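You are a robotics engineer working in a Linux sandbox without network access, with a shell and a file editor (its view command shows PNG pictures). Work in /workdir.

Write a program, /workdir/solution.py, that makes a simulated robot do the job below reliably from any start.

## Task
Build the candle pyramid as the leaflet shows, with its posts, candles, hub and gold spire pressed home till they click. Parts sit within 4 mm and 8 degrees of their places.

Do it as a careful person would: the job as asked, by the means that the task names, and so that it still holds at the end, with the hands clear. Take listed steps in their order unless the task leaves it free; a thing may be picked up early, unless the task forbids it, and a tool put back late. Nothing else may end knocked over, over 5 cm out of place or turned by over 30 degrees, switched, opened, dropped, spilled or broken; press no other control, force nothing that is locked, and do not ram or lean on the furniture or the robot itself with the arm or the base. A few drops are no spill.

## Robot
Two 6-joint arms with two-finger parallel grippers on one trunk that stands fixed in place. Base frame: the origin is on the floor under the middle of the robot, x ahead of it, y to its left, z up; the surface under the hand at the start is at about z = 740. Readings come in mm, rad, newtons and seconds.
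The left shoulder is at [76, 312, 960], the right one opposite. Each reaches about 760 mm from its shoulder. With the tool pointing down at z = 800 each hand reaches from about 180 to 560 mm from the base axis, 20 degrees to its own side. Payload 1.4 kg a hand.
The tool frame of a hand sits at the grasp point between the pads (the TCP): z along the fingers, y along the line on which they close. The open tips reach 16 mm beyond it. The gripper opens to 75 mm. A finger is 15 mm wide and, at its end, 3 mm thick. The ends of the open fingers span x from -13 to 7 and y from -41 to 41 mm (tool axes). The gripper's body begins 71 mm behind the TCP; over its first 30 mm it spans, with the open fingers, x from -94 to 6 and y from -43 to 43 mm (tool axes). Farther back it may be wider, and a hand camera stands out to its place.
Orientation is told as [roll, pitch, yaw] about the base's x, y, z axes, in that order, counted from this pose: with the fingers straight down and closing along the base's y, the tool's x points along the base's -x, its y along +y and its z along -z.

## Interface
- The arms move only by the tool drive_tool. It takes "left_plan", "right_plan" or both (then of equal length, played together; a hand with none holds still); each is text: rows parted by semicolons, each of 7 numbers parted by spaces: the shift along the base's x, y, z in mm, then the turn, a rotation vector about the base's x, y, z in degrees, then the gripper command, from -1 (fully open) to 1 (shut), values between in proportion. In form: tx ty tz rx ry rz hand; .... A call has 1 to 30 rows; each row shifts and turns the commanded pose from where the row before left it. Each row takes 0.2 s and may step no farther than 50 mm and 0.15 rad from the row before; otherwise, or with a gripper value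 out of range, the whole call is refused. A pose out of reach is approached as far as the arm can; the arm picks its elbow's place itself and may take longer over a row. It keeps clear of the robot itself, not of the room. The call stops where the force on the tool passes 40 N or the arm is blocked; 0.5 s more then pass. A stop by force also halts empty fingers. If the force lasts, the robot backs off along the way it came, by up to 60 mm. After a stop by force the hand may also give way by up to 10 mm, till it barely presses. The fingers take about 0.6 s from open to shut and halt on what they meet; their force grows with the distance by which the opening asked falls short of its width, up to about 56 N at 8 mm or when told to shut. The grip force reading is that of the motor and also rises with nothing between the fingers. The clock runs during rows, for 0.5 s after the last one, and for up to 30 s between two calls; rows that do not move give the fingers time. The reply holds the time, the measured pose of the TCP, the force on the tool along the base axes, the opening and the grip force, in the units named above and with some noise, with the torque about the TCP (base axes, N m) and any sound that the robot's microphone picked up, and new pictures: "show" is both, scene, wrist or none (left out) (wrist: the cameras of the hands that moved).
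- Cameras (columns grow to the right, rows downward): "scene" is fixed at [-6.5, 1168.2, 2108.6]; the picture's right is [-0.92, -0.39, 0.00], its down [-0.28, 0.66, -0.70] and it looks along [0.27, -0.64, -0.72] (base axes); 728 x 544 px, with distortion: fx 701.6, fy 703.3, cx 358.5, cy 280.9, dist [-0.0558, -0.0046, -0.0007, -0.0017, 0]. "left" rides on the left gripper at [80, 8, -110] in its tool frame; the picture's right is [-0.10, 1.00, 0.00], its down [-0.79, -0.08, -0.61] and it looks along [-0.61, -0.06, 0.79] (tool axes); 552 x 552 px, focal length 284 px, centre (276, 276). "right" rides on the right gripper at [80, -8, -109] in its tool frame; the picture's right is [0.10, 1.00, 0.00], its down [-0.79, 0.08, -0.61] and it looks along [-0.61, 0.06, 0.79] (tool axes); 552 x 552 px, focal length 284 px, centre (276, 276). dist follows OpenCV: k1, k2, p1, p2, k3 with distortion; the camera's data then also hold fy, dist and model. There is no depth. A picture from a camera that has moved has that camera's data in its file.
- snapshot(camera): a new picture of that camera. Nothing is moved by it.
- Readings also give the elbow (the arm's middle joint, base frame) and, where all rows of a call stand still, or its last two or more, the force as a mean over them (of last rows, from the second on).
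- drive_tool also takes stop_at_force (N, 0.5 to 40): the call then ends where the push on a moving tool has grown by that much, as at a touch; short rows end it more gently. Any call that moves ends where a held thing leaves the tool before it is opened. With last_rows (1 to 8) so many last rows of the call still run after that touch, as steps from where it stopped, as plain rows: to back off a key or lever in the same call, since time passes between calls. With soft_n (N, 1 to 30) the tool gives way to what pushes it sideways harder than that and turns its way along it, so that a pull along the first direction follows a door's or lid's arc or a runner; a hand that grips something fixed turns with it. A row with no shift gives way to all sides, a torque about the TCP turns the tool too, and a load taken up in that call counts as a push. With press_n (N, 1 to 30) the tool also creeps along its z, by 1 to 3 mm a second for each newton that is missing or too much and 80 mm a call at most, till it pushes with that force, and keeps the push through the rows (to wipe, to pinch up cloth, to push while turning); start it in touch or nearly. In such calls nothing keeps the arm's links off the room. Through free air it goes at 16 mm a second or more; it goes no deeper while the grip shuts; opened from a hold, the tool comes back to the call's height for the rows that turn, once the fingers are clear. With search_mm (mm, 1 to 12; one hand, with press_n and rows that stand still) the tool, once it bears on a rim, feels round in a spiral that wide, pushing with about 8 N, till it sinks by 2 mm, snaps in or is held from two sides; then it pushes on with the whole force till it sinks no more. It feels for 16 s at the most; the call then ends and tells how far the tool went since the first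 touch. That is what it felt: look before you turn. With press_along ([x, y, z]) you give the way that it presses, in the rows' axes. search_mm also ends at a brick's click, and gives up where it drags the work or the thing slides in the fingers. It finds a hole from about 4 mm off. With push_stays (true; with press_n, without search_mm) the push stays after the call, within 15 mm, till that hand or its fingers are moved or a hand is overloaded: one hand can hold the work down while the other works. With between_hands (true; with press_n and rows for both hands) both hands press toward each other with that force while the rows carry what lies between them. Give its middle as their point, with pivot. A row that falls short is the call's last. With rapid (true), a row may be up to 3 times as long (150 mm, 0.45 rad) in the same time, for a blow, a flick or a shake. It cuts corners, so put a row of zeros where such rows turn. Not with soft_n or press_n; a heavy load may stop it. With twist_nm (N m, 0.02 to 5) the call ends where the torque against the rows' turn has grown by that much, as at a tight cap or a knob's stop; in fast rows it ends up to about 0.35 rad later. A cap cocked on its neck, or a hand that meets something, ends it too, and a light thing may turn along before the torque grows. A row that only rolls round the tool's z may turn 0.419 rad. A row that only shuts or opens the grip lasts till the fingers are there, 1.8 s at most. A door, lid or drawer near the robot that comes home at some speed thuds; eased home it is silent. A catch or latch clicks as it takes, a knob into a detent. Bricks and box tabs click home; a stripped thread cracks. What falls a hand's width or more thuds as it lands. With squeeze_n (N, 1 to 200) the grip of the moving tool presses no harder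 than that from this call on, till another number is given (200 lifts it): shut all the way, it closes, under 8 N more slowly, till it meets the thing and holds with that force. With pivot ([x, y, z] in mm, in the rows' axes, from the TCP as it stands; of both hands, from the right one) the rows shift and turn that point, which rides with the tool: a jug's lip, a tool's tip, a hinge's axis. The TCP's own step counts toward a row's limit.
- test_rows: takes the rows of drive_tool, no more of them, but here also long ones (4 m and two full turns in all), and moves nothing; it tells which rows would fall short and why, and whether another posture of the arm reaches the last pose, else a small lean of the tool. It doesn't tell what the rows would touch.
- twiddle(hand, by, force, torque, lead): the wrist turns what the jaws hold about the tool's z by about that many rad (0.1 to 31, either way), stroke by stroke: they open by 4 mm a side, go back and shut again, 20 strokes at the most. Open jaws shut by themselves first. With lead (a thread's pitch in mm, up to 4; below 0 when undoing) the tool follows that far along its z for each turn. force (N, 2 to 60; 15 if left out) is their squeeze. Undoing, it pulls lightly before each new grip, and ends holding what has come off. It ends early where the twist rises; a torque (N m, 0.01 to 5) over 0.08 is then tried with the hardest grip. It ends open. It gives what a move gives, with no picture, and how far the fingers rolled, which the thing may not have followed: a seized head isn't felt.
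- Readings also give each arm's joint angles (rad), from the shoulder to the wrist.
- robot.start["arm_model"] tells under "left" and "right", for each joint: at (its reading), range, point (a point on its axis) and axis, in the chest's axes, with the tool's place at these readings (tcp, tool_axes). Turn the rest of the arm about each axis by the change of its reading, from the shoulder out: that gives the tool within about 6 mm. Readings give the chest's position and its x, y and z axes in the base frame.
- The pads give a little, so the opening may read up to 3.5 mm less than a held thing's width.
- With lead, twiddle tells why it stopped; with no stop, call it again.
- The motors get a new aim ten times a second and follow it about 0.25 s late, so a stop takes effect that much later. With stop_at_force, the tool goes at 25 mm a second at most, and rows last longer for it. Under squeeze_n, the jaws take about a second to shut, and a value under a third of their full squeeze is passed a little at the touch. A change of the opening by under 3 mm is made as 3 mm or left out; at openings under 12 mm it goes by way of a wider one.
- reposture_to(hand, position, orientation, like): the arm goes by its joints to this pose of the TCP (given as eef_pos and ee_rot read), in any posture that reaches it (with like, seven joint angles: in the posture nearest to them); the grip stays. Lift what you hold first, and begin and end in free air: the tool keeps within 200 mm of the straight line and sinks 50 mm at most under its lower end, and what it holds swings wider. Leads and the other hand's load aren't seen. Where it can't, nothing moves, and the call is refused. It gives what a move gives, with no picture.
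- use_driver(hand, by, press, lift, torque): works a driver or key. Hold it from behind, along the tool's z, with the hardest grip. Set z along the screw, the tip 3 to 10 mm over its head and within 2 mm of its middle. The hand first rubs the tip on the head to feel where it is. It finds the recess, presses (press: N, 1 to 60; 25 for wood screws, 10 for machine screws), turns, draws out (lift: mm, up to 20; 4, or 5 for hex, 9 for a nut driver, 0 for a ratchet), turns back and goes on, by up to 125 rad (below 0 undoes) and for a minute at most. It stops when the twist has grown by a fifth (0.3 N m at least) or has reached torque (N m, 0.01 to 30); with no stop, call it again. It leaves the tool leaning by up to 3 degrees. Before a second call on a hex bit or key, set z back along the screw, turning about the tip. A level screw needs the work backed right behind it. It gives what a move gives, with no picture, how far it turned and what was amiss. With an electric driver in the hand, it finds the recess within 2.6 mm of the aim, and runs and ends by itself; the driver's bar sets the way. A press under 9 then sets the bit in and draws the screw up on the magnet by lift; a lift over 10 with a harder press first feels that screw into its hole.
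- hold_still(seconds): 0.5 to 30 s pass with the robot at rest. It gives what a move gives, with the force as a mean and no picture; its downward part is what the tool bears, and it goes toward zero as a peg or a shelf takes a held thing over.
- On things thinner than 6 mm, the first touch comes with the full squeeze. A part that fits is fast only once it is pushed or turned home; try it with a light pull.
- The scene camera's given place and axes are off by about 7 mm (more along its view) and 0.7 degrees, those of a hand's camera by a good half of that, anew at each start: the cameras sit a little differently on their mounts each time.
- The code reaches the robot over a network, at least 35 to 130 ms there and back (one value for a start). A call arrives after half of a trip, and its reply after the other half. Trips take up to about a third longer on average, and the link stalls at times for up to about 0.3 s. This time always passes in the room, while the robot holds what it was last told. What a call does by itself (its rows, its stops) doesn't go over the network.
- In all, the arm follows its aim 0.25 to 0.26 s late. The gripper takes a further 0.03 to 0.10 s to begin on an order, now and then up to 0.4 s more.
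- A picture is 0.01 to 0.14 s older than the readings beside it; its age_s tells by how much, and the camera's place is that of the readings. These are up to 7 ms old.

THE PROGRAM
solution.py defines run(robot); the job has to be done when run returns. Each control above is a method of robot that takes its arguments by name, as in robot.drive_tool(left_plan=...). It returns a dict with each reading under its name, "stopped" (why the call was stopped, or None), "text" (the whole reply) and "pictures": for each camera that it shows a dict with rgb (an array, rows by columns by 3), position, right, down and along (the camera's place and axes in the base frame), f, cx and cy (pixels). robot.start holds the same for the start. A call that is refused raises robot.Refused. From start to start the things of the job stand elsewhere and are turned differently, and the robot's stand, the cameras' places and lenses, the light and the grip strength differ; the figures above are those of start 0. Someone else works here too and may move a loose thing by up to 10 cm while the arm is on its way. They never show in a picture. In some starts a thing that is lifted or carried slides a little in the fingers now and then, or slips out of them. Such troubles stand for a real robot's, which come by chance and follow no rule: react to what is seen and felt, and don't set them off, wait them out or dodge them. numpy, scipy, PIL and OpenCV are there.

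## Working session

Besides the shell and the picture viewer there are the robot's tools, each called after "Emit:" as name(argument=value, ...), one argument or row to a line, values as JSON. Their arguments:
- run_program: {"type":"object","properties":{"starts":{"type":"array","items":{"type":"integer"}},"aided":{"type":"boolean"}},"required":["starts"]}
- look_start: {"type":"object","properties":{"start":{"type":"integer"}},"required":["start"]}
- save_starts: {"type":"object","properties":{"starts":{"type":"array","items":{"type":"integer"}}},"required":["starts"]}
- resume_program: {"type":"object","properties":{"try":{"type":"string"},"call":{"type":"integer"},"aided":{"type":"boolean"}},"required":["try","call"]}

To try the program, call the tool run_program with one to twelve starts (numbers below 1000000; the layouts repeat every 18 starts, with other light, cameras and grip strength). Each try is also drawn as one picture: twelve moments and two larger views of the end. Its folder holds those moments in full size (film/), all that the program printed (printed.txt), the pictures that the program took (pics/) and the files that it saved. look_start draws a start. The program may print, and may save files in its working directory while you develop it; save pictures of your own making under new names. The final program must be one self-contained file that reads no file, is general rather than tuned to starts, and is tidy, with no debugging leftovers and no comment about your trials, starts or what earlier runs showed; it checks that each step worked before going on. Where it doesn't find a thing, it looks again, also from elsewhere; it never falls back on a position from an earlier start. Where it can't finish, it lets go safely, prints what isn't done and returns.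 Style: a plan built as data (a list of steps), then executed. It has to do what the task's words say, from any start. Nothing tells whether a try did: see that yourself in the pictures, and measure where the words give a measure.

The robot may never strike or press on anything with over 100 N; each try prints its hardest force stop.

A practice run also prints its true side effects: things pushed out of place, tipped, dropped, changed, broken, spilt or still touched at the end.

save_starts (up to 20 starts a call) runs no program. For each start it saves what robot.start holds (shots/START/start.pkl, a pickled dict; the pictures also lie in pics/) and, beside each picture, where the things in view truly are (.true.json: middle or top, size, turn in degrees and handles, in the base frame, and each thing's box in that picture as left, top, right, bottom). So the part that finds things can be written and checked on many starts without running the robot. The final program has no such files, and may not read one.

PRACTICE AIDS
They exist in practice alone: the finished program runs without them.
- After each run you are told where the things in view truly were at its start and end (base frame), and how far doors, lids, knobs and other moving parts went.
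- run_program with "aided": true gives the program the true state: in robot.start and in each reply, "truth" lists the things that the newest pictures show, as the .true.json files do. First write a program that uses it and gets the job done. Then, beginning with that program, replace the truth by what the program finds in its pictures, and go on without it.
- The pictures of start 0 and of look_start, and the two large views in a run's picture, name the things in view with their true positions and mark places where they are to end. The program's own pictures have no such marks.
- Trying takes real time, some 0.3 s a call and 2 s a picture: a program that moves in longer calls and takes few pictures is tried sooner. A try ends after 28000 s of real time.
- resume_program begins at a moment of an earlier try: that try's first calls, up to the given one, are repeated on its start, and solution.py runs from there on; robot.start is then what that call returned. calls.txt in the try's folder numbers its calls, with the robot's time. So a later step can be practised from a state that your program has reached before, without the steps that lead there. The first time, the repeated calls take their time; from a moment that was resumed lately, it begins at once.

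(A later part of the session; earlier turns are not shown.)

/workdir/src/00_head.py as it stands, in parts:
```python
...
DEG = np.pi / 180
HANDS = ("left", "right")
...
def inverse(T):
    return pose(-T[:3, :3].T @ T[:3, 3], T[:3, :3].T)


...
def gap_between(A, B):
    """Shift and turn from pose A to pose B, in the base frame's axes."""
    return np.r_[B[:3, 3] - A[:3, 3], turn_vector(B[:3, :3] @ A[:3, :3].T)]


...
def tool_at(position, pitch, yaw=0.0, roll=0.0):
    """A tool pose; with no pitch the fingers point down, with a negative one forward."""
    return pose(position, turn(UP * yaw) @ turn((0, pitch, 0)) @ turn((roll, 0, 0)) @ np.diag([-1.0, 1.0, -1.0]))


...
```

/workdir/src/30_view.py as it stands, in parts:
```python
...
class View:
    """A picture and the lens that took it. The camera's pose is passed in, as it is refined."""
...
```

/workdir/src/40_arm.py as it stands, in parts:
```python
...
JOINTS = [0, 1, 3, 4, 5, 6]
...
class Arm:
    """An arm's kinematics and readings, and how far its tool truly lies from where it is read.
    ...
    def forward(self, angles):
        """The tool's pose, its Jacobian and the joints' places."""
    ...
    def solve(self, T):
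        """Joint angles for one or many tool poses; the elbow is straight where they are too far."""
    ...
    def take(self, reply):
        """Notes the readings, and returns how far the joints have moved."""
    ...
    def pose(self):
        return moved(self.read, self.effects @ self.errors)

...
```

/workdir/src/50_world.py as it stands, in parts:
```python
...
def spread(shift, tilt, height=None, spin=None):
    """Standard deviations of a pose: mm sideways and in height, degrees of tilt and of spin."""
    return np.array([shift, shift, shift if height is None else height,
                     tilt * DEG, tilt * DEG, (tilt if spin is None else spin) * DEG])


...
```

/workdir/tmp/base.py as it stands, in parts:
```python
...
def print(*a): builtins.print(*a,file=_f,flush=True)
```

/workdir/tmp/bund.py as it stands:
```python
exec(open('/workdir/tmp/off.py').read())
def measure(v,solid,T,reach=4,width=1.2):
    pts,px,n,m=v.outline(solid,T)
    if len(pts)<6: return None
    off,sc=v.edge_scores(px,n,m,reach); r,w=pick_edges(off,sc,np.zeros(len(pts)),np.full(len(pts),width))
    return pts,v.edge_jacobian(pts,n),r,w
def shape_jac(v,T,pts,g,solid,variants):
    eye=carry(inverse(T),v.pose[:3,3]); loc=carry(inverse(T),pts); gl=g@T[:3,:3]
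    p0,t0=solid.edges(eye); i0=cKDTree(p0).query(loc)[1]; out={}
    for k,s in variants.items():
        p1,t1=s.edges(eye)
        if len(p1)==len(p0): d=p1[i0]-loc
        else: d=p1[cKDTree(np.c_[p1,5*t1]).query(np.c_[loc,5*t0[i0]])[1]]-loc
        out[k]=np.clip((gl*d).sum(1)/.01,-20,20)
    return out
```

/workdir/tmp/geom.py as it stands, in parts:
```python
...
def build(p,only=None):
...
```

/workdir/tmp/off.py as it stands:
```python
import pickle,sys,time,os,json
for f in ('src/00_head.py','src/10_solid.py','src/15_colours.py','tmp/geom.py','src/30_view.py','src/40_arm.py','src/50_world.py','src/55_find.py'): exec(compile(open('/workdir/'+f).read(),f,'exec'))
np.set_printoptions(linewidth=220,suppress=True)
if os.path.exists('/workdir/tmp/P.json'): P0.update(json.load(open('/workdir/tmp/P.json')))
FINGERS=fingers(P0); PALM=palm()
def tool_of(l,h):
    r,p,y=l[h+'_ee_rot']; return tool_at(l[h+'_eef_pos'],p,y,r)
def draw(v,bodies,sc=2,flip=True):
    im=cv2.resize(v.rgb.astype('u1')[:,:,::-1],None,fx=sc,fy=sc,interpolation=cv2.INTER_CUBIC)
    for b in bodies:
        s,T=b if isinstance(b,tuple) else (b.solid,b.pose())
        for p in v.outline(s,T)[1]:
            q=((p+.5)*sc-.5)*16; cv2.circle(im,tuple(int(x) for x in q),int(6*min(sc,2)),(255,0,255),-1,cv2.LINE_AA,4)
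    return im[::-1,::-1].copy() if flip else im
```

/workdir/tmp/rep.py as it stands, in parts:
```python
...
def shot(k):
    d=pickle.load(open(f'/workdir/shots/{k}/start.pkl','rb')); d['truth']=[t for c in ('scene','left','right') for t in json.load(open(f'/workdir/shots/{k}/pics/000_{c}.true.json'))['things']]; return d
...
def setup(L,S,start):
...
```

```bash
cd /workdir && python - <<'E'
exec(open('tmp/off.py').read())
np.set_printoptions(linewidth=220,suppress=True,precision=1,formatter={'float':lambda x:'%5.1f'%x})
st=pickle.load(open('shots/3/start.pkl','rb')); A={h:Arm(h,st) for h in HANDS}
U=np.array([1,1,1,1/DEG,1/DEG,1/DEG])
L=pickle.load(open('runs/009_start3/log.pkl','rb'))
p=None
for i,(tag,t,d,s) in enumerate(L[:66]):
    if p is not None: print('%-5s'%tag,*[x for h in d for x in (gap_between(A[h].forward(d[h][0])[0],A[h].forward(d[h][1])[0])*U,)],'cmd',(gap_between(A['left'].forward(p['left'][0])[0],A['left'].forward(d['left'][0])[0])*U)[:3],'moved',gap_between(A['left'].forward(p['left'][1])[0],A['left'].forward(d['left'][1])[0])*U)
    p=d
for run in (3,6):
  L=pickle.load(open(f'runs/009_start{run}/log.pkl','rb'))
  for h in ('left','right'):
    for nm,sl in (('re+',slice(65,77)),('re-',slice(77,89)),('dith',slice(89,101))):
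        e=np.array([gap_between(A[h].forward(d[h][0])[0],A[h].forward(d[h][1])[0])*U for tag,t,d,st in L[sl]]); print(run,h,nm,L[sl][0][0],e.mean(0),e.std(0))
E
```

```text
big   [ -1.3   1.6   2.0  -0.2  -0.4  -0.4] [ -0.4  -0.5   2.7   0.6  -0.4   0.4] cmd [ -8.7 -18.5 -12.9] moved [-12.4 -19.2 -18.3   1.9   2.8   0.2]
wait  [ -1.3   1.4   2.1  -0.4  -0.5  -0.5] [ -0.3  -0.6   2.9   0.6  -0.6   0.4] cmd [  0.0   0.0   0.0] moved [  0.0  -0.2   0.1  -0.1  -0.0  -0.1]
wait  [ -1.2   1.4   2.2  -0.4  -0.5  -0.5] [ -0.3  -0.5   2.9   0.6  -0.6   0.4] cmd [  0.0   0.0   0.0] moved [  0.1  -0.0   0.1  -0.0   0.0   0.0]
wait  [ -1.2   1.3   2.2  -0.4  -0.5  -0.5] [ -0.2  -0.5   2.9   0.6  -0.5   0.5] cmd [  0.0   0.0   0.0] moved [ -0.0  -0.1   0.0   0.0  -0.0  -0.0]
s1    [ -1.1   1.6   2.4  -0.4  -0.5  -0.5] [ -0.1  -0.8   3.2   0.6  -0.6   0.5] cmd [ -0.2  -0.3  -0.2] moved [  0.0   0.0   0.0   0.0   0.0   0.0]
s1    [ -1.0   0.9   1.5  -0.4  -0.4  -0.4] [ -0.7  -1.0   2.8   0.4  -0.5   0.4] cmd [ -0.2  -0.3  -0.2] moved [ -0.1  -1.0  -1.2   0.1   0.1   0.1]
s1    [ -0.9   1.2   1.8  -0.4  -0.5  -0.5] [ -0.2  -1.1   2.1   0.6  -0.4   0.5] cmd [ -0.2  -0.3  -0.2] moved [  0.0  -0.0   0.1  -0.0   0.0   0.0]
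s1    [ -0.9   1.1   2.1  -0.5  -0.4  -0.5] [ -0.1  -0.5   2.3   0.6  -0.5   0.5] cmd [ -0.2  -0.3  -0.2] moved [ -0.2  -0.4   0.1  -0.0   0.1  -0.0]
s1    [ -1.0   1.1   1.8  -0.5  -0.5  -0.5] [  0.1  -0.7   2.4   0.6  -0.5   0.5] cmd [ -0.2  -0.3  -0.2] moved [ -0.3  -0.3  -0.5   0.0  -0.0  -0.0]
s1    [ -0.9   1.4   2.1  -0.5  -0.5  -0.6] [ -0.1  -0.5   2.5   0.7  -0.6   0.6] cmd [ -0.2  -0.3  -0.2] moved [  0.0  -0.0   0.1   0.0   0.0   0.0]
s1    [ -0.7   1.4   2.2  -0.5  -0.3  -0.4] [ -0.0  -0.7   2.7   0.7  -0.6   0.6] cmd [ -0.2  -0.3  -0.2] moved [ -0.0  -0.3  -0.1   0.1   0.3   0.1]
s1    [ -0.6   1.7   2.3  -0.5  -0.3  -0.5] [  0.8  -0.8   2.2   0.6  -0.4   0.5] cmd [ -0.2  -0.3  -0.2] moved [ -0.0   0.0  -0.1   0.0   0.0  -0.0]
s1    [ -0.5   1.9   2.1  -0.5  -0.3  -0.6] [  0.9  -1.1   2.3   0.6  -0.5   0.6] cmd [ -0.2  -0.3  -0.2] moved [ -0.1  -0.1  -0.4   0.1   0.1  -0.1]
s1    [ -0.1   2.1   2.5  -0.5  -0.3  -0.6] [  0.7  -0.9   2.2   0.6  -0.4   0.6] cmd [ -0.2  -0.3  -0.2] moved [  0.2  -0.1   0.1  -0.0   0.0   0.0]
s2    [ -0.6   1.8   2.8  -0.6  -0.4  -0.6] [  0.6  -0.5   2.2   0.8  -0.5   0.7] cmd [ -0.3  -0.6  -0.4] moved [ -0.8  -0.9  -0.1   0.0  -0.0  -0.0]
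s2    [ -0.5   1.9   3.2  -0.7  -0.5  -0.7] [  0.6  -0.4   2.5   0.9  -0.5   0.7] cmd [ -0.3  -0.6  -0.4] moved [ -0.2  -0.5   0.0   0.0  -0.0  -0.0]
s2    [ -1.0   1.2   2.9  -0.6  -0.2  -0.7] [ -0.3  -0.4   2.1   0.5  -0.6   0.4] cmd [ -0.3  -0.6  -0.4] moved [ -0.8  -1.3  -0.7   0.2   0.4   0.0]
s2    [ -0.6   0.7   3.4  -0.7  -0.3  -0.7] [ -0.2  -0.4   2.0   0.5  -0.6   0.4] cmd [ -0.3  -0.6  -0.4] moved [ -0.0  -1.1   0.0   0.0  -0.0  -0.0]
s2    [ -0.3   1.2   3.9  -0.7  -0.4  -0.8] [  0.2  -0.2   2.1   0.4  -0.6   0.3] cmd [ -0.3  -0.6  -0.4] moved [ -0.0  -0.1   0.1   0.0  -0.0  -0.0]
s2    [ -0.6   0.8   2.5  -0.3  -0.5  -0.3] [  0.4  -0.7   2.4   0.4  -0.7   0.4] cmd [ -0.3  -0.6  -0.4] moved [ -0.6  -1.0  -1.8   0.5  -0.0   0.5]
s2    [ -0.4   0.8   3.3  -0.4  -0.5  -0.4] [  0.3  -0.6   2.0   0.6  -0.6   0.5] cmd [ -0.3  -0.6  -0.4] moved [ -0.1  -0.6   0.4   0.0  -0.0  -0.1]
s2    [ -0.2   1.1   3.8  -0.4  -0.6  -0.4] [ -0.1  -1.1   1.6   0.5  -0.5   0.4] cmd [ -0.3  -0.6  -0.4] moved [ -0.2  -0.3   0.0   0.0  -0.0  -0.0]
s4    [ -0.7   0.8   2.7  -0.4  -0.4  -0.4] [ -0.3  -0.6   3.0   0.7  -0.6   0.5] cmd [ -0.7  -1.2  -0.9] moved [ -1.2  -1.4  -1.9   0.2   0.4   0.1]
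s4    [ -1.0   0.9   3.5  -0.6  -0.6  -0.5] [ -0.1  -1.0   2.2   0.5  -0.4   0.4] cmd [ -0.7  -1.2  -0.8] moved [ -0.9  -1.1  -0.1   0.0  -0.0  -0.0]
s4    [ -0.7   0.5   2.8  -0.6  -0.4  -0.6] [ -0.1  -0.4   1.9   0.6  -0.3   0.5] cmd [ -0.7  -1.2  -0.8] moved [ -0.4  -1.6  -1.5   0.1   0.4  -0.0]
s4    [ -0.3   1.4   3.3  -0.7  -0.5  -0.7] [  0.0  -0.6   2.6   0.8  -0.4   0.5] cmd [ -0.7  -1.2  -0.8] moved [ -0.3  -0.3  -0.4   0.0  -0.0  -0.0]
s4    [  0.2   0.9   3.6  -0.5  -0.4  -0.4] [  0.3  -0.2   2.6   0.5  -0.5   0.6] cmd [ -0.7  -1.2  -0.8] moved [ -0.2  -1.7  -0.5   0.4   0.2   0.5]
s4    [  0.1   1.0   4.8  -0.6  -0.6  -0.4] [ -0.1  -1.0   2.7   0.6  -0.5   0.6] cmd [ -0.7  -1.2  -0.8] moved [ -0.8  -1.0   0.3   0.0  -0.0  -0.0]
s8    [  0.6   0.5   3.7  -0.7  -0.4  -0.4] [ -0.3   0.1   3.0   0.8  -0.5   0.7] cmd [ -1.4  -2.3  -1.7] moved [ -1.0  -2.9  -2.8   0.2   0.5   0.3]
s8    [ -0.4   0.5   3.5  -0.6  -0.5  -0.5] [ -0.1  -0.3   1.9   0.5  -0.2   0.7] cmd [ -1.5  -2.3  -1.7] moved [ -2.4  -2.3  -1.8   0.5   0.2   0.0]
s8    [ -0.1   0.9   2.7  -0.7  -0.3  -0.6] [ -0.5  -0.1   2.5   0.4  -0.6   0.3] cmd [ -1.5  -2.3  -1.7] moved [ -1.2  -1.9  -2.5   0.2   0.5   0.1]
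s8    [ -0.4   0.5   2.9  -0.6  -0.6  -0.7] [ -0.1   0.4   3.2   0.7  -0.6   0.4] cmd [ -1.5  -2.3  -1.7] moved [ -1.8  -2.7  -1.5   0.4   0.0   0.1]
big   [ -2.1   0.2  -6.2   0.9   0.9   0.6] [ -1.2   0.1  -5.9  -0.8   0.9  -0.4] cmd [ 10.7  17.5  12.7] moved [  9.0  17.2   3.6  -0.8  -0.8  -0.0]
wait  [ -1.8   0.6  -6.5   0.9   0.9   0.6] [ -1.2  -0.0  -6.0  -0.8   0.9  -0.4] cmd [  0.0   0.0   0.0] moved [  0.3   0.4  -0.3  -0.0   0.0   0.0]
wait  [ -1.8   0.7  -6.5   0.9   0.9   0.6] [ -1.2  -0.0  -5.9  -0.8   0.9  -0.4] cmd [  0.0   0.0   0.0] moved [  0.0   0.1  -0.0  -0.0   0.0   0.0]
wait  [ -1.8   0.7  -6.5   0.9   0.9   0.6] [ -1.2  -0.0  -5.9  -0.8   0.9  -0.4] cmd [  0.0   0.0   0.0] moved [  0.0   0.0   0.0   0.0   0.0   0.0]
s1    [ -2.1   0.8  -6.5   1.0   0.9   0.6] [ -1.3   0.2  -6.1  -0.9   1.0  -0.4] cmd [  0.2   0.3   0.2] moved [ -0.1   0.4   0.2  -0.0   0.0   0.0]
s1    [ -2.2   0.6  -6.7   1.0   0.9   0.7] [ -1.4   0.5  -6.2  -0.9   1.0  -0.4] cmd [  0.2   0.3   0.2] moved [  0.0   0.1  -0.0  -0.0   0.0   0.0]
s1    [ -2.2   0.5  -6.4   1.0   0.9   0.7] [ -1.4   0.7  -5.8  -0.9   1.0  -0.4] cmd [  0.2   0.3   0.2] moved [  0.2   0.2   0.5  -0.0  -0.0   0.0]
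s1    [ -2.2   0.2  -6.6   1.1   1.0   0.7] [ -1.2   0.5  -4.9  -0.6   0.8  -0.5] cmd [  0.2   0.3   0.2] moved [  0.1  -0.0  -0.0  -0.0   0.0   0.0]
s1    [ -2.4  -0.1  -6.8   1.1   1.0   0.7] [ -1.2   0.8  -4.9  -0.8   0.8  -0.5] cmd [  0.2   0.3   0.2] moved [  0.0   0.0   0.0   0.0   0.0   0.0]
s1    [ -1.2   0.4  -5.5   0.9   0.7   0.2] [ -1.3   0.7  -4.6  -0.8   0.9  -0.5] cmd [  0.2   0.3   0.2] moved [  1.4   0.8   1.6  -0.2  -0.3  -0.5]
s1    [ -1.3   0.2  -5.7   1.0   0.8   0.3] [ -1.4   0.9  -4.7  -0.9   0.9  -0.6] cmd [  0.2   0.3   0.2] moved [  0.0   0.1  -0.0  -0.0   0.0   0.0]
s1    [ -1.6  -0.0  -5.9   1.0   0.8   0.3] [ -1.6   1.2  -4.8  -0.9   1.0  -0.6] cmd [  0.2   0.3   0.2] moved [ -0.1   0.1  -0.0  -0.0   0.0   0.0]
s1    [ -1.6  -0.1  -6.3   1.0   0.9   0.3] [ -1.5   0.4  -5.1  -1.0   1.0  -0.6] cmd [  0.2   0.3   0.2] moved [  0.2   0.2  -0.2  -0.0   0.0   0.0]
s1    [ -1.7  -0.4  -6.3   1.1   0.9   0.3] [ -0.7   1.2  -4.8  -0.6   0.9  -0.6] cmd [  0.2   0.3   0.2] moved [  0.0  -0.0   0.2  -0.0   0.0   0.0]
s2    [ -1.5  -0.0  -6.0   1.1   0.8   0.4] [ -0.6   0.7  -5.1  -0.7   1.0  -0.6] cmd [  0.3   0.6   0.4] moved [  0.5   1.0   0.7  -0.1  -0.2   0.0]
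s2    [ -1.9  -0.5  -6.5   1.1   0.9   0.5] [ -0.9   1.3  -5.6  -0.8   1.1  -0.7] cmd [  0.3   0.6   0.4] moved [  0.0   0.1  -0.0  -0.0   0.0   0.0]
s2    [ -1.7  -0.2  -5.6   1.0   0.7   0.4] [ -1.3   0.6  -4.9  -0.8   0.8  -0.8] cmd [  0.3   0.6   0.4] moved [  0.5   0.9   1.3  -0.2  -0.2  -0.1]
s2    [ -1.6  -0.2  -5.6   0.9   0.8   0.3] [ -1.6   1.0  -5.5  -0.9   1.0  -0.7] cmd [  0.3   0.6   0.4] moved [  0.4   0.6   0.4  -0.1  -0.1  -0.1]
s2    [ -1.9  -0.7  -6.0   1.0   0.8   0.4] [ -2.0   1.4  -4.8  -0.5   1.0  -0.6] cmd [  0.3   0.6   0.4] moved [  0.0   0.1  -0.0  -0.0   0.0   0.0]
s2    [ -1.6  -0.4  -5.5   0.9   0.7   0.4] [ -1.6   0.7  -5.4  -0.7   1.1  -0.7] cmd [  0.3   0.6   0.4] moved [  0.6   0.9   1.0  -0.2  -0.2  -0.0]
s2    [ -2.0  -0.9  -5.9   1.0   0.8   0.5] [ -1.6   0.6  -5.6  -0.8   1.2  -0.7] cmd [  0.3   0.6   0.4] moved [ -0.0   0.1   0.0   0.0  -0.0   0.0]
s2    [ -1.6  -0.2  -5.5   0.9   0.7   0.5] [ -1.5   1.0  -5.7  -0.6   0.9  -0.3] cmd [  0.3   0.6   0.4] moved [  0.7   1.4   0.8  -0.2  -0.2  -0.0]
s4    [ -1.4  -0.2  -5.9   0.9   0.8   0.6] [ -1.3   0.8  -6.3  -0.8   1.1  -0.6] cmd [  0.6   1.2   0.9] moved [  0.8   1.2   0.5  -0.1  -0.0   0.0]
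s4    [ -1.2  -0.4  -6.3   0.9   0.8   0.7] [ -0.5   1.1  -5.6  -0.4   1.0  -0.5] cmd [  0.6   1.2   0.9] moved [  0.8   1.0   0.4  -0.1  -0.2   0.0]
s4    [ -1.7   0.5  -6.9   0.9   1.0   0.3] [ -0.5   0.5  -5.0  -0.6   0.7  -0.5] cmd [  0.6   1.2   0.9] moved [  0.1   2.1   0.3  -0.1  -0.0  -0.5]
s4    [ -1.7   0.3  -6.4   0.8   0.9   0.4] [ -1.0   1.2  -5.3  -0.8   0.9  -0.6] cmd [  0.6   1.2   0.9] moved [  0.6   1.0   1.4  -0.3  -0.2  -0.0]
s4    [ -2.2   0.0  -5.6   0.8   1.0   0.4] [ -0.7   0.7  -4.7  -0.6   1.0  -0.8] cmd [  0.6   1.2   0.9] moved [  0.1   1.0   1.6  -0.1  -0.1  -0.1]
s4    [ -2.4  -0.2  -6.2   0.8   1.1   0.4] [ -0.7   0.8  -5.1  -0.7   0.8  -0.3] cmd [  0.6   1.2   0.9] moved [  0.4   1.0   0.3  -0.1  -0.0  -0.1]
s8    [ -0.9  -0.0  -5.4   0.5   0.8   0.5] [ -0.3   0.7  -5.8  -0.7   1.1  -0.5] cmd [  1.1   2.5   1.7] moved [  2.6   2.6   2.5  -0.5  -0.7  -0.1]
s8    [ -1.4  -0.5  -5.6   0.8   0.7   0.6] [ -0.8   0.8  -4.4  -0.8   0.9  -0.6] cmd [  1.1   2.5   1.7] moved [  0.6   2.0   1.5   0.0  -0.5  -0.1]
s8    [ -1.3  -0.3  -6.0   0.8   1.1   0.2] [ -0.3   0.7  -5.1  -0.5   0.8  -0.5] cmd [  1.1   2.5   1.7] moved [  1.2   2.7   1.4  -0.3  -0.1  -0.6]
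s8    [ -0.9  -0.2  -4.5   0.8   0.8   0.3] [ -0.9   1.0  -4.7  -0.8   0.9  -0.4] cmd [  1.1   2.5   1.7] moved [  1.5   2.6   3.2  -0.3  -0.7  -0.1]
re35  [  0.4   0.9   3.6  -0.5  -0.6  -0.3] [ -0.9  -1.3   2.4   0.3  -0.4   0.7] cmd [ -0.8  -0.1  -0.6] moved [  0.5   1.0   7.5  -1.3  -1.3  -0.6]
3 left re+ re35 [ -0.4   1.3   3.3  -0.4  -0.6  -0.3] [  0.6   0.5   0.6   0.1   0.1   0.1]
3 left re- re35 [ -1.2  -1.1  -6.1   0.7   0.8   0.3] [  0.8   0.4   1.2   0.2   0.1   0.1]
3 left dith dither [ -0.9   0.7  -2.3   0.2   0.2   0.1] [  0.5   0.5   0.5   0.1   0.1   0.1]
3 right re+ re35 [ -0.8  -1.0   3.0   0.4  -0.6   0.4] [  0.6   0.5   0.8   0.1   0.1   0.1]
3 right re- re35 [ -0.6   1.4  -4.8  -0.5   1.0  -0.4] [  0.7   0.4   1.0   0.1   0.2   0.1]
3 right dith dither [ -1.0   0.2  -1.2  -0.1   0.2  -0.0] [  0.4   0.5   0.6   0.1   0.1   0.1]
6 left re+ re35 [ -1.0   1.1   2.8  -0.4  -0.5  -0.3] [  0.4   0.4   0.7   0.1   0.2   0.1]
6 left re- re35 [ -0.8  -0.5  -6.5   0.7   0.8   0.4] [  0.5   0.5   0.9   0.2   0.2   0.1]
6 left dith dither [ -0.7   0.3  -2.5   0.2   0.1   0.1] [  0.5   0.5   0.5   0.1   0.1   0.1]
6 right re+ re35 [ -0.7  -1.1   2.7   0.4  -0.6   0.3] [  0.7   0.5   1.0   0.1   0.2   0.1]
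6 right re- re35 [ -1.0   0.7  -5.5  -0.6   1.0  -0.3] [  0.7   0.4   0.8   0.1   0.1   0.1]
6 right dith dither [ -0.7   0.2  -1.5  -0.1   0.1  -0.0] [  0.4   0.3   0.4   0.1   0.1   0.1]
```

```bash
cd /workdir && cat > tmp/e2.py <<'E'

import pickle,time
def run(robot):
    log=[]; h='left'; a=Arm(h,robot.start)
    def send(qs,**kw):
        rows=[]
        for q in qs:
            T=a.forward(q)[0]; d=gap_between(a.command,T); a.command=T
            rows.append(' '.join('%.4f'%x for x in (*d[:3],*d[3:]/DEG,-1)))
        r=robot.drive_tool(left_plan=';'.join(rows),**kw); a.take(r); log.append((qs[-1].copy(),a.angles.copy(),dict(r)))
    Q=a.solve(tool_at((430,10,880),-35*DEG,-35*DEG))
    send(np.linspace(a.angles,Q,20)[1:])
    s=np.array([1,1,-1,1,1,1.])*1e-3
    Q=Q+40*s; send([Q-20*s,Q],show='wrist')
    for k in range(24): Q=Q+1.5*s; send([Q],show='wrist')
    pickle.dump(log,open('log.pkl','wb'))
E
cat src/00_head.py src/40_arm.py tmp/e2.py > solution.py
```

```text
(no output)
```

Emit:
run_program(
  starts=[3],
)

```text
start 3: the program ran to its end; ended at 25 s after 26 calls; force stops 0; side effects: none; picture: runs/010_start3/film.png
truly, at the start (base frame, mm): pyramid base middle [458.0, -18.0, 772.0], turned -89.0 degrees; turntable middle [550.0, 150.0, 821.0], turned -90.0 degrees; little fir middle [363.0, 290.0, 767.0], turned -83.0 degrees; little fir middle [278.0, 149.0, 767.0], turned -90.0 degrees; little toadstool middle [395.0, 187.0, 760.0], turned -107.0 degrees; crown plate middle [616.0, -296.0, 745.0], turned -120.0 degrees; fan vane middle [383.0, -267.0, 766.0], turned 0.0 degrees; fan vane middle [383.0, -313.0, 766.0], turned 0.0 degrees; fan vane middle [383.0, -359.0, 766.0], turned 0.0 degrees; fan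 vane middle [383.0, -405.0, 766.0], turned 0.0 degrees; fan vane middle [383.0, -451.0, 766.0], turned 0.0 degrees; fan vane middle [383.0, -497.0, 766.0], turned 0.0 degrees; turned post middle [517.0, 361.0, 821.0], turned -83.0 degrees; red candle middle [457.0, 354.0, 781.0], turned -83.0 degrees; turned post middle [523.0, 306.0, 821.0], turned -83.0 degrees; red candle middle [464.0, 299.0, 781.0], turned -83.0 degrees
truly, at the end (base frame, mm): pyramid base middle [458.0, -18.0, 772.0], turned -89.0 degrees; turntable middle [550.0, 150.0, 821.0], turned -90.0 degrees; little fir middle [363.0, 290.0, 767.0], turned -83.0 degrees; little fir middle [278.0, 149.0, 767.0], turned -90.0 degrees; little toadstool middle [395.0, 187.0, 760.0], turned -107.0 degrees; crown plate middle [616.0, -296.0, 745.0], turned -120.0 degrees; fan vane middle [383.0, -267.0, 766.0], turned 0.0 degrees; fan vane middle [383.0, -313.0, 766.0], turned 0.0 degrees; fan vane middle [383.0, -359.0, 766.0], turned 0.0 degrees; fan vane middle [383.0, -405.0, 766.0], turned 0.0 degrees; fan vane middle [383.0, -451.0, 766.0], turned 0.0 degrees; fan vane middle [383.0, -497.0, 766.0], turned 0.0 degrees; turned post middle [517.0, 361.0, 821.0], turned -83.0 degrees; red candle middle [457.0, 354.0, 781.0], turned -83.0 degrees; turned post middle [523.0, 306.0, 821.0], turned -83.0 degrees; red candle middle [464.0, 299.0, 781.0], turned -83.0 degrees
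```

```bash
cd /workdir && cat > tmp/u8.py <<'E'
exec(open('tmp/rep.py').read())
np.set_printoptions(linewidth=220,suppress=True,precision=1,formatter={'float':lambda x:'%5.1f'%x})
L=pickle.load(open('runs/010_start3/log.pkl','rb'))[1:]; st=shot(3); S=build(P0); w=setup([st],S,3); a=w.arms['left']
v=View(st['pictures']['left']); v.arm=a; w.fit(v,a.fingers)
base=[b for b in w.parts if b.name in('base','turntable','crown','vane rack')]
U=np.array([1,1,1,1e3,1e3,1e3]); 
for i,(qc,q,r) in enumerate(L):
    w.take(r); v=View(r['pictures']['left']); v.arm=a
    s=a.states.start; w.covariance[s:s+6,s:s+6]+=np.diag(spread(2,.6)**2)
    w.fit(v,base); w.covariance[s:s+6,s:s+6]+=np.diag(spread(2,.6)**2); qq=w.fit(v,base)
    raw=np.array(r['left_joint angles'])[JOINTS]; rel=inverse(base[0].pose())@a.pose()
    if i==0: Tc,Tr,Tt,raw0,B=a.forward(qc)[0],a.read,rel,raw,base[0].pose(); qc0=qc; Tj=a.forward(raw)[0]
    print('raw-cmd',(raw-raw0-qc+qc0)*1e3,'read-cmd',(gap_between(Tr,a.read)-gap_between(Tc,a.forward(qc)[0]))*U,'true-cmd',(gap_between(B@Tt,B@rel)-gap_between(Tc,a.forward(qc)[0]))*U)
E
python tmp/u8.py
```

```text
raw-cmd [  0.0   0.0   0.0   0.0   0.0   0.0] read-cmd [  0.0   0.0   0.0   0.0   0.0   0.0] true-cmd [  0.0   0.0   0.0   0.0   0.0   0.0]
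raw-cmd [ -0.5   0.5   1.5  -1.5  -1.5  -1.5] read-cmd [  0.1  -0.1   0.0  -1.9  -0.3  -3.1] true-cmd [  0.2  -0.3  -0.0  -2.0  -1.2  -0.5]
raw-cmd [ -2.0  -1.0   1.0  -3.0  -3.0  -3.0] read-cmd [  0.1   0.3   0.1  -3.2  -1.0  -3.7] true-cmd [  0.5   0.1   0.3  -3.7  -2.2  -1.0]
raw-cmd [ -1.5  -2.5   2.5  -4.5  -4.5  -4.5] read-cmd [  0.1   0.3   0.4  -4.4  -1.8  -4.3] true-cmd [  0.6   0.2   0.5  -5.6  -2.7  -2.1]
raw-cmd [ -3.0  -4.0   4.0  -6.0  -6.0  -4.0] read-cmd [  0.3   0.2   0.8  -5.7  -2.5  -4.8] true-cmd [  0.5   0.0   0.8  -6.9  -4.0  -2.1]
raw-cmd [ -2.5  -5.5   5.5  -7.5  -7.5  -5.5] read-cmd [  0.3   0.1   1.1  -7.0  -3.2  -5.4] true-cmd [  0.6   0.1   1.2  -8.6  -4.7  -3.0]
raw-cmd [ -1.0  -2.0   2.0  -2.0  -2.0  -6.0] read-cmd [  0.1   0.6  -0.0  -0.8  -0.6  -5.2] true-cmd [  0.3   0.3   0.0  -2.8  -3.0  -3.4]
raw-cmd [ -2.5   2.5   1.5  -3.5  -3.5  -7.5] read-cmd [  0.6   0.1  -0.8  -0.9   0.3  -5.8] true-cmd [  0.9   0.1  -0.7  -2.9  -1.9  -3.5]
raw-cmd [ -4.0  -1.0   3.0  -5.0  -5.0  -9.0] read-cmd [  0.9   0.5  -0.4  -2.2  -0.4  -6.3] true-cmd [  1.1   0.5  -0.3  -4.3  -2.8  -4.8]
raw-cmd [ -5.5  -2.5   4.5  -6.5  -6.5 -10.5] read-cmd [  1.2   0.8  -0.1  -3.4  -1.1  -6.9] true-cmd [  1.4   0.7  -0.0  -5.4  -3.8  -5.0]
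raw-cmd [ -7.0  -4.0   6.0  -8.0  -8.0 -12.0] read-cmd [  1.5   1.1   0.2  -4.7  -1.8  -7.5] true-cmd [  1.8   1.2   0.3  -7.2  -4.6  -6.1]
raw-cmd [ -8.5  -3.5   7.5  -9.5  -9.5 -11.5] read-cmd [  1.8   1.5   0.6  -6.0  -2.5  -8.0] true-cmd [  2.1   1.5   0.7  -8.5  -5.2  -6.7]
raw-cmd [ -8.0  -5.0   7.0 -11.0 -11.0 -13.0] read-cmd [  2.1   1.8   1.0  -9.1  -4.3  -9.1] true-cmd [  2.4   1.9   1.0 -10.1  -5.9  -7.4]
raw-cmd [ -9.5  -6.5   8.5 -12.5 -12.5 -14.5] read-cmd [  2.5   2.1   1.3 -10.4  -5.0  -9.7] true-cmd [  2.7   2.2   1.3 -11.4  -6.7  -7.9]
raw-cmd [-11.0  -8.0  10.0 -14.0 -14.0 -16.0] read-cmd [  2.8   2.4   1.6 -11.7  -5.7 -10.2] true-cmd [  3.1   2.5   1.6 -12.8  -7.5  -8.8]
raw-cmd [-12.5  -9.5  11.5 -15.5 -15.5 -17.5] read-cmd [  3.1   2.8   1.9 -12.9  -6.3 -10.8] true-cmd [  3.4   2.8   2.0 -14.2  -8.1  -9.2]
raw-cmd [-14.0 -11.0  13.0 -17.0 -17.0 -19.0] read-cmd [  3.3   3.3   2.3 -13.5  -7.5 -11.8] true-cmd [  3.8   3.2   2.3 -15.6  -8.5 -10.1]
raw-cmd [-15.5 -12.5  14.5 -18.5 -18.5 -20.5] read-cmd [  3.6   3.6   2.6 -14.8  -8.1 -12.3] true-cmd [  4.1   3.5   2.7 -16.9  -9.3 -10.4]
raw-cmd [-17.0 -14.0  16.0 -20.0 -20.0 -22.0] read-cmd [  3.9   4.0   3.0 -16.1  -8.8 -12.9] true-cmd [  4.4   3.8   3.0 -18.1 -10.1 -10.9]
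raw-cmd [-18.5 -15.5  17.5 -21.5 -21.5 -23.5] read-cmd [  4.3   4.3   3.3 -17.4  -9.4 -13.5] true-cmd [  4.8   4.2   3.3 -19.5 -10.9 -11.7]
raw-cmd [-20.0 -17.0  19.0 -23.0 -23.0 -25.0] read-cmd [  4.6   4.7   3.6 -18.7 -10.1 -14.0] true-cmd [  5.0   4.5   3.6 -20.6 -11.7 -12.2]
raw-cmd [-21.5 -18.5  20.5 -24.5 -24.5 -26.5] read-cmd [  5.0   5.0   3.9 -20.0 -10.7 -14.6] true-cmd [  5.4   4.9   3.9 -22.0 -12.3 -12.9]
raw-cmd [-23.0 -20.0  21.0 -26.0 -26.0 -28.0] read-cmd [  5.3   5.3   4.3 -21.3 -11.3 -15.1] true-cmd [  5.7   5.1   4.3 -23.2 -13.2 -13.4]
raw-cmd [-24.5 -21.5  22.5 -27.5 -27.5 -29.5] read-cmd [  5.6   5.7   4.6 -22.6 -12.0 -15.7] true-cmd [  6.1   5.5   4.6 -24.5 -13.8 -14.0]
raw-cmd [-26.0 -23.0  24.0 -29.0 -29.0 -31.0] read-cmd [  6.0   6.0   4.9 -23.9 -12.6 -16.2] true-cmd [  6.3   5.8   4.9 -26.0 -14.6 -14.7]
```

```bash
cd /workdir && python - <<'E'
import pickle
L=pickle.load(open('runs/010_start3/log.pkl','rb'))
for qc,q,r in L[::3]: print(r['left_eef_pos'],r['left_ee_rot'],r['left_joint angles'],r['left_ft_force'],r['stopped'])
print(L[-1][2]['text'])
print(pickle.load(open('shots/3/start.pkl','rb'))['arm_model']['left']['range'])
E
```

```text
[430.9, 10.8, 887.6] [-0.01, -0.618, -0.601] [0.667, 0.436, 0.0, 1.74, 0.347, 1.599, 0.054] [0.5, 0.6, 1.9] None
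[421.0, -1.0, 874.5] [0.011, -0.585, -0.611] [0.71, 0.478, 0.0, 1.719, 0.363, 1.637, 0.084] [-0.9, 2.4, -0.6] None
[420.2, -2.4, 874.5] [0.011, -0.585, -0.611] [0.714, 0.478, 0.0, 1.719, 0.363, 1.637, 0.086] [-0.8, 1.5, 0.5] None
[419.8, -3.3, 872.1] [0.016, -0.576, -0.613] [0.717, 0.487, 0.0, 1.712, 0.37, 1.644, 0.087] [-2.0, 1.2, -0.6] None
[419.7, -3.5, 872.1] [0.016, -0.576, -0.613] [0.717, 0.489, 0.0, 1.712, 0.37, 1.644, 0.089] [-0.7, 1.7, 0.4] None
[419.7, -3.8, 872.2] [0.015, -0.578, -0.613] [0.719, 0.489, 0.0, 1.71, 0.37, 1.644, 0.089] [-0.9, 1.1, 0.6] None
[419.5, -3.8, 872.3] [0.016, -0.578, -0.614] [0.719, 0.489, 0.0, 1.71, 0.37, 1.644, 0.089] [-0.9, 0.8, 0.0] None
[419.5, -3.9, 872.3] [0.016, -0.578, -0.614] [0.719, 0.489, 0.0, 1.71, 0.37, 1.644, 0.089] [-0.3, 1.1, 0.3] None
[419.5, -4.1, 872.4] [0.016, -0.578, -0.614] [0.719, 0.489, 0.0, 1.709, 0.37, 1.644, 0.089] [-0.9, 1.3, -0.2] None
time: 24.9
left_eef_pos: [419.5, -4.2, 872.4]
left_ee_rot: [0.016, -0.578, -0.614]
left_ft_force: [-0.2, 1.1, -0.7]
left_moment: [-0.02, -0.03, -0.04]
left_finger_gap: 75.0
left_gripper_force: 0.2
left_joint angles: [0.719, 0.489, 0.0, 1.709, 0.37, 1.644, 0.089]
left_elbow: [168.0, 204.9, 1193.1]
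right_eef_pos: [315.6, -106.2, 985.1]
right_ee_rot: [0.018, -0.003, 0.005]
right_ft_force: [-0.4, -1.1, 0.2]
right_moment: [0.02, 0.01, -0.01]
right_finger_gap: 75.0
right_gripper_force: 0.0
right_joint angles: [0.569, 0.318, 0.0, 1.435, 1.377, 1.559, 0.564]
right_elbow: [146.3, -245.0, 1210.9]
left joints allow a turn about the tool's z of: [0.0, -1.92]
chest position: [-0.0, -0.0, 960.1]
chest axes: [[1.0, 0.0, 0.0], [0.0, 1.0, 0.0], [0.0, 0.0, 1.0]]
[[-2.58309, 3.01942], [-1.53589, 2.05949], [0.0, 0.0], [0.03491, 3.05433], [-1.53589, 1.53589], [0.03491, 3.10669], [-2.05949, 2.05949]]
```

```bash
cd /workdir
python - <<'E'
import pickle
d=pickle.load(open('/workdir/shots/3/start.pkl','rb'))
print({k:v for k,v in d['pictures']['left'].items() if k!='rgb'})
for k in range(18):
    d=pickle.load(open(f'/workdir/shots/{k}/start.pkl','rb')); print(k,d['left_eef_pos'],d['right_eef_pos'])
E
cat runs/008_start3/out.txt | cut -c1-200 | head -50
```

```text
{'position': array([ 203. ,  183.5, 1126.7]), 'right': array([ 0.0989,  0.995 , -0.0171]), 'down': array([ 0.7847, -0.0674,  0.6162]), 'along': array([ 0.6119, -0.0743, -0.7874]), 'f': 283.8, 'cx': 276.0, 'cy': 276.0, 'age_s': 0.031}
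0 [243.5, 483.4, 999.9] [277.3, -440.9, 960.1]
1 [364.6, 215.7, 962.3] [315.0, -107.7, 962.5]
2 [247.9, 479.8, 1015.6] [274.6, -445.0, 980.3]
3 [284.4, 174.1, 1018.3] [315.5, -106.3, 985.1]
4 [335.1, 209.2, 961.3] [284.5, -428.4, 958.8]
5 [322.6, 230.8, 960.9] [282.2, -427.8, 958.9]
6 [238.4, 492.1, 983.7] [280.6, -432.3, 994.6]
7 [365.2, 268.5, 961.8] [268.5, -71.4, 1010.1]
8 [256.8, 469.8, 997.2] [266.5, -454.8, 960.7]
9 [354.8, 264.3, 961.3] [321.5, -89.3, 962.3]
10 [338.7, 209.9, 961.8] [259.5, -95.9, 1019.8]
11 [297.4, 554.4, 962.4] [280.0, -439.0, 960.3]
12 [337.7, 206.8, 962.1] [276.6, -443.2, 959.9]
13 [246.0, 482.3, 1009.8] [309.7, -126.0, 961.8]
14 [299.0, 152.2, 1025.1] [275.2, -439.6, 959.0]
15 [250.3, 478.2, 961.1] [271.8, -447.4, 958.8]
16 [355.5, 229.7, 961.7] [286.1, -426.8, 960.1]
17 [346.2, 194.9, 961.7] [275.2, -443.3, 959.8]
left [ 300  420 1040] err [-1.4 -0.8  1.7] [0.3 0.2 0.6] None [0.4, 0.3, 1.5] 3.16 
right [ 470. -215.  890.] err [-3.7  3.   2.3] [ 0.4  0.3 -0.2] None [-5.2, -1.0, 0.5] 2.6 
right [ 470. -215.  790.] err [3.1 4.  7.7] [ 0.6 -0.8 -0.2] None [0.3, 0.0, 1.0] 2.24 
('press', -10, 5) 8.2 [  3.1   3.5 -16.7] [ 0.6 -0.7 -0.2] [  4.  33.  15. -63.  -6.   8.] [-0.17, 0.28, 1.11] [0.0, 0.04, -0.01] None []
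('press', -10, 10) 10.4 [  3.4   3.8 -34.1] [ 0.6 -0.8 -0.2] [   4.   70.   28. -113.   -6.    9.] [-0.8, 0.08, 4.08] [-0.02, 0.07, -0.04] None []
('press', -10, 20) 12.6 [  3.5   3.8 -35.6] [ 0.6 -0.7 -0.2] [   4.   75.   25. -113.   -6.    8.] [-4.55, -0.62, 15.98] [-0.03, 0.1, -0.01] None []
('press', -10, 30) 14.8 [  3.6   3.9 -37.1] [ 0.4 -0.1 -0.2] [  4.  87.   9. -99.  -5.   9.] [-7.51, -1.3, 26.04] [-0.07, 0.18, -0.04] None []
hold 16.4 [  3.6   3.9 -37. ] [ 0.4 -0.1 -0.2] [  4.  87.   9. -99.  -5.   9.] [-7.37, -1.22, 27.07] [-0.04, 0.14, -0.05] None []
up60 18.0 [  0.9   3.8 -33.3] [ 0.4  0.5 -0.1] [  5.  78.   9. -80.  -7.   8.] [1.54, 1.32, 2.18] [0.0, 0.06, -0.01] None []
('search', -10) 35.2 [  0.8   5.7 -34.5] [-0.4  0.7 -0.2] [ 14.  87.  -3. -70.   7.  17.] [-1.87, -0.24, 8.92] [0.0, 0.12, 0.06] None ['the right tool went since the first touch: [0.1, 0.3, 0.0]']
up40 36.6 [ -2.5   4.8 -25.5] [-0.5  1.3 -0.2] [ 13.  65.  -3. -38.   7.  16.] [1.21, -0.06, -1.19] [0.02, 0.0, 0.02] None []
touch 38.8 [  7.2   6.4 -33. ] [-0.  -1.  -0.3] [  12.   80.    3. -100.    7.   17.] [0.6, -0.2, 1.6] [-0.03, 0.03, -0.01] stopped in row 8 (right hand): the force on the tool changed by as much as w
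right [ 477.2 -208.6  751. ] err [0.  0.1 5.6] [-0.   0.   0.1] None [-1.0, 0.0, 2.9] 1.66 
deeper 40.2 [0.  0.1 5.6] [-0.   0.   0.1] [  0. -12.  -3.  15.  -0.  -2.] [-0.38, -0.1, 2.52] [-0.01, 0.02, 0.02] None []
right [ 477.2 -208.6  745. ] err [-0.1 -0.1 11.3] [0. 0. 0.] None [-1.9, -0.3, 5.4] 1.75 
deeper 41.6 [-0.1 -0.1 11.3] [0. 0. 0.] [ -0. -25.  -5.  31.  -0.  -0.] [-1.48, -0.44, 5.21] [-0.01, 0.04, -0.04] None []
right [ 477.2 -208.6  739. ] err [-0.1  0.1 17. ] [-0.   0.   0.1] None [-1.2, 0.1, 8.6] 3.03 
deeper 43.0 [-0.1  0.1 17. ] [-0.   0.   0.1] [  0. -38.  -8.  46.  -0.  -2.] [-1.23, -0.65, 8.62] [-0.04, 0.08, -0.04] None []
right [ 477.2 -208.6  733. ] err [-0.1  0.  22.5] [0. 0. 0.] None [-2.4, -0.8, 9.7] 2.12 
deeper 44.4 [-0.1  0.  22.5] [0. 0. 0.] [  0. -51.  -9.  60.   0.   0.] [-2.42, -0.88, 10.82] [-0.02, 0.08, -0.03] None []
right [ 477.2 -208.6  727. ] err [-0.1  0.1 28.1] [0. 0. 0.] None [-3.7, -0.7, 13.4] 2.03 
deeper 45.8 [-0.1  0.1 28.1] [0. 0. 0.] [  0. -64. -11.  75.   0.   0.] [-3.41, -1.1, 13.15] [-0.02, 0.12, 0.01] None []
right [ 477.2 -208.6  721. ] err [-0.1  0.1 33.6] [0. 0. 0.] None [-5.6, -1.2, 16.3] 1.84 
deeper 47.2 [-0.1  0.1 33.6] [0. 0. 0.] [  0. -77. -11.  89.   0.   0.] [-4.68, -0.84, 15.68] [-0.02, 0.07, -0.01] None []
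right [ 477.2 -208.6  715. ] err [-0.1  0.2 39.2] [-0.   0.   0.1] None [-6.0, -1.4, 18.6] 3.03 
deeper 48.6 [-0.1  0.2 39.2] [-0.   0.   0.1] [  1. -91. -11. 102.  -0.  -1.] [-5.61, -1.64, 18.89] [-0.03, 0.1, -0.02] None []
right [ 477.2 -208.6  835. ] err [-2.4 -0.3 -8.8] [-0.1  0.7  0.2] None [-0.9, -0.2, -0.5] 2.1 
right [ 470. -215.  890.] err [-0.3  0.1 -5. ] [ 0.4  1.  -0.2] None [2.9, 0.8, 0.1] 1.75 
right [ 470. -215.  790.] err [3.8 2.  5.6] [ 0.7 -0.5 -0.1] None [-0.5, -0.6, 0.5] 2.16 
('press', -40, 5) 55.5 [  3.2   2.3 -19.6] [ 0.6 -0.4 -0.1] [  1.  71.   3. -82.  -5.   8.] [-0.08, 0.06, 1.45] [0.01, 0.05, 0.02] None []
('press', -40, 10) 57.7 [  3.1   2.2 -33.5] [ 0.6 -0.4 -0.1] [   0.  118.    7. -133.   -5.    7.] [-3.77, -0.68, 7.17] [0.03, 0.13, 0.01] None []
('press', -40, 20) 59.9 [  3.3   1.9 -34.2] [ 0.3 -0.5 -0.3] [   3.  121.    7. -137.    2.    7.] [-12.04, -1.75, 20.56] [-0.01, 0.19, -0.01] None []
('press', -40, 30) 62.1 [  3.4   1.  -35. ] [-0.2 -0.9 -0.3] [   5.  124.   12. -151.   12.    4.] [-18.63, -2.29, 29.86] [-0.02, 0.21, -0.01] None []
hold 63.7 [  3.4   1.  -34.9] [-0.2 -0.9 -0.4] [   5.  124.   12. -150.   13.    4.] [-19.13, -2.61, 31.68] [-0.03, 0.22, -0.03] None []
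up60 65.3 [ -4.4  -0.9 -13.9] [-0.7  0.9 -0.3] [  5.  37.   9. -27.  12.   3.] [-0.31, 0.16, -1.61] [-0.03, -0.02, 0.0] None []
('search', -40) 84.3 [  0.1   2.3 -33.2] [-1.1 -0.4 -0.7] [  18.  114.   11. -125.   35.   10.] [-5.69, -0.8, 8.86] [0.01, 0.05, 0.03] None ['the right tool went since the first touch: [0.6, 0.5, 0.0]
up40 85.8 [ -4.    2.4 -10. ] [-0.4  0.5 -0.1] [ 12.  26.  10. -24.  13.   7.] [0.31, -0.18, -1.11] [-0.02, -0.01, -0.02] None []
touch 88.1 [  1.1   3.9 -31.9] [-0.3 -0.5 -0.1] [  13.  110.   12. -128.   15.    8.] [-0.2, 0.5, 1.6] [-0.02, 0.01, -0.02] stopped in row 9 (right hand): the force on the tool changed by as much as w
right [ 471.1 -211.1  752.1] err [ 0.6 -0.2  5.6] [ 0.1 -0.2 -0. ] None [-0.9, -0.4, -0.1] 1.99 
deeper 89.5 [ 0.6 -0.2  5.6] [ 0.1 -0.2 -0. ] [ -2. -19.   0.  15.  -2.  -0.] [-0.13, 0.45, 1.26] [-0.03, 0.02, -0.01] None []
right [ 471.1 -211.1  746.1] err [ 0.9 -0.3 11. ] [ 0.1 -0.2 -0. ] None [-4.5, -1.2, 9.2] 3.43 
deeper 90.9 [ 0.9 -0.3 11. ] [ 0.1 -0.2 -0. ] [ -2. -37.  -1.  35.  -2.  -1.] [-4.83, -0.79, 9.14] [0.02, 0.1, 0.0] None []
right [ 471.1 -211.1  740.1] err [ 0.8 -0.3 16.3] [ 0.1 -0.3 -0. ] None [-9.1, 0.0, 15.8] 2.58 
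deeper 92.3 [ 0.8 -0.3 16.3] [ 0.1 -0.3 -0. ] [ -2. -57.   2.  49.  -2.  -1.] [-8.95, -1.3, 15.93] [-0.02, 0.12, 0.01] None []
right [ 471.1 -211.1  734.1] err [ 0.7 -0.1 21.8] [ 0.2 -0.5  0. ] None [-12.3, -2.0, 22.0] 1.83 
deeper 93.7 [ 0.7 -0.1 21.8] [ 0.2 -0.5  0. ] [ -1. -77.   8.  60.  -2.  -1.] [-13.14, -1.93, 21.69] [-0.03, 0.16, -0.01] None []
right [ 471.1 -211.1  728.1] err [ 0.6 -0.2 27.1] [ 0.1 -0.5 -0. ] None [-16.4, -2.0, 27.1] 1.93 
deeper 95.1 [ 0.6 -0.2 27.1] [ 0.1 -0.5 -0. ] [ -0. -97.   9.  78.   1.  -0.] [-16.17, -2.43, 26.97] [-0.01, 0.2, -0.01] None []
right [ 471.1 -211.1  722.1] err [-0.8  0.  35.4] [-0.  -0.2  0. ] stopped in row 3 (right hand): the force on the tool passed its limit at 41 N (the readings are from after the stop); the commanded p
deeper 96.3 [-0.8  0.  35.4] [-0.  -0.2  0. ] [   1. -130.   11.  116.    2.   -0.] [-21.64, -2.93, 33.53] [0.01, 0.06, -0.02] stopped in row 3 (right hand): the force on the tool passed its limit at 
```

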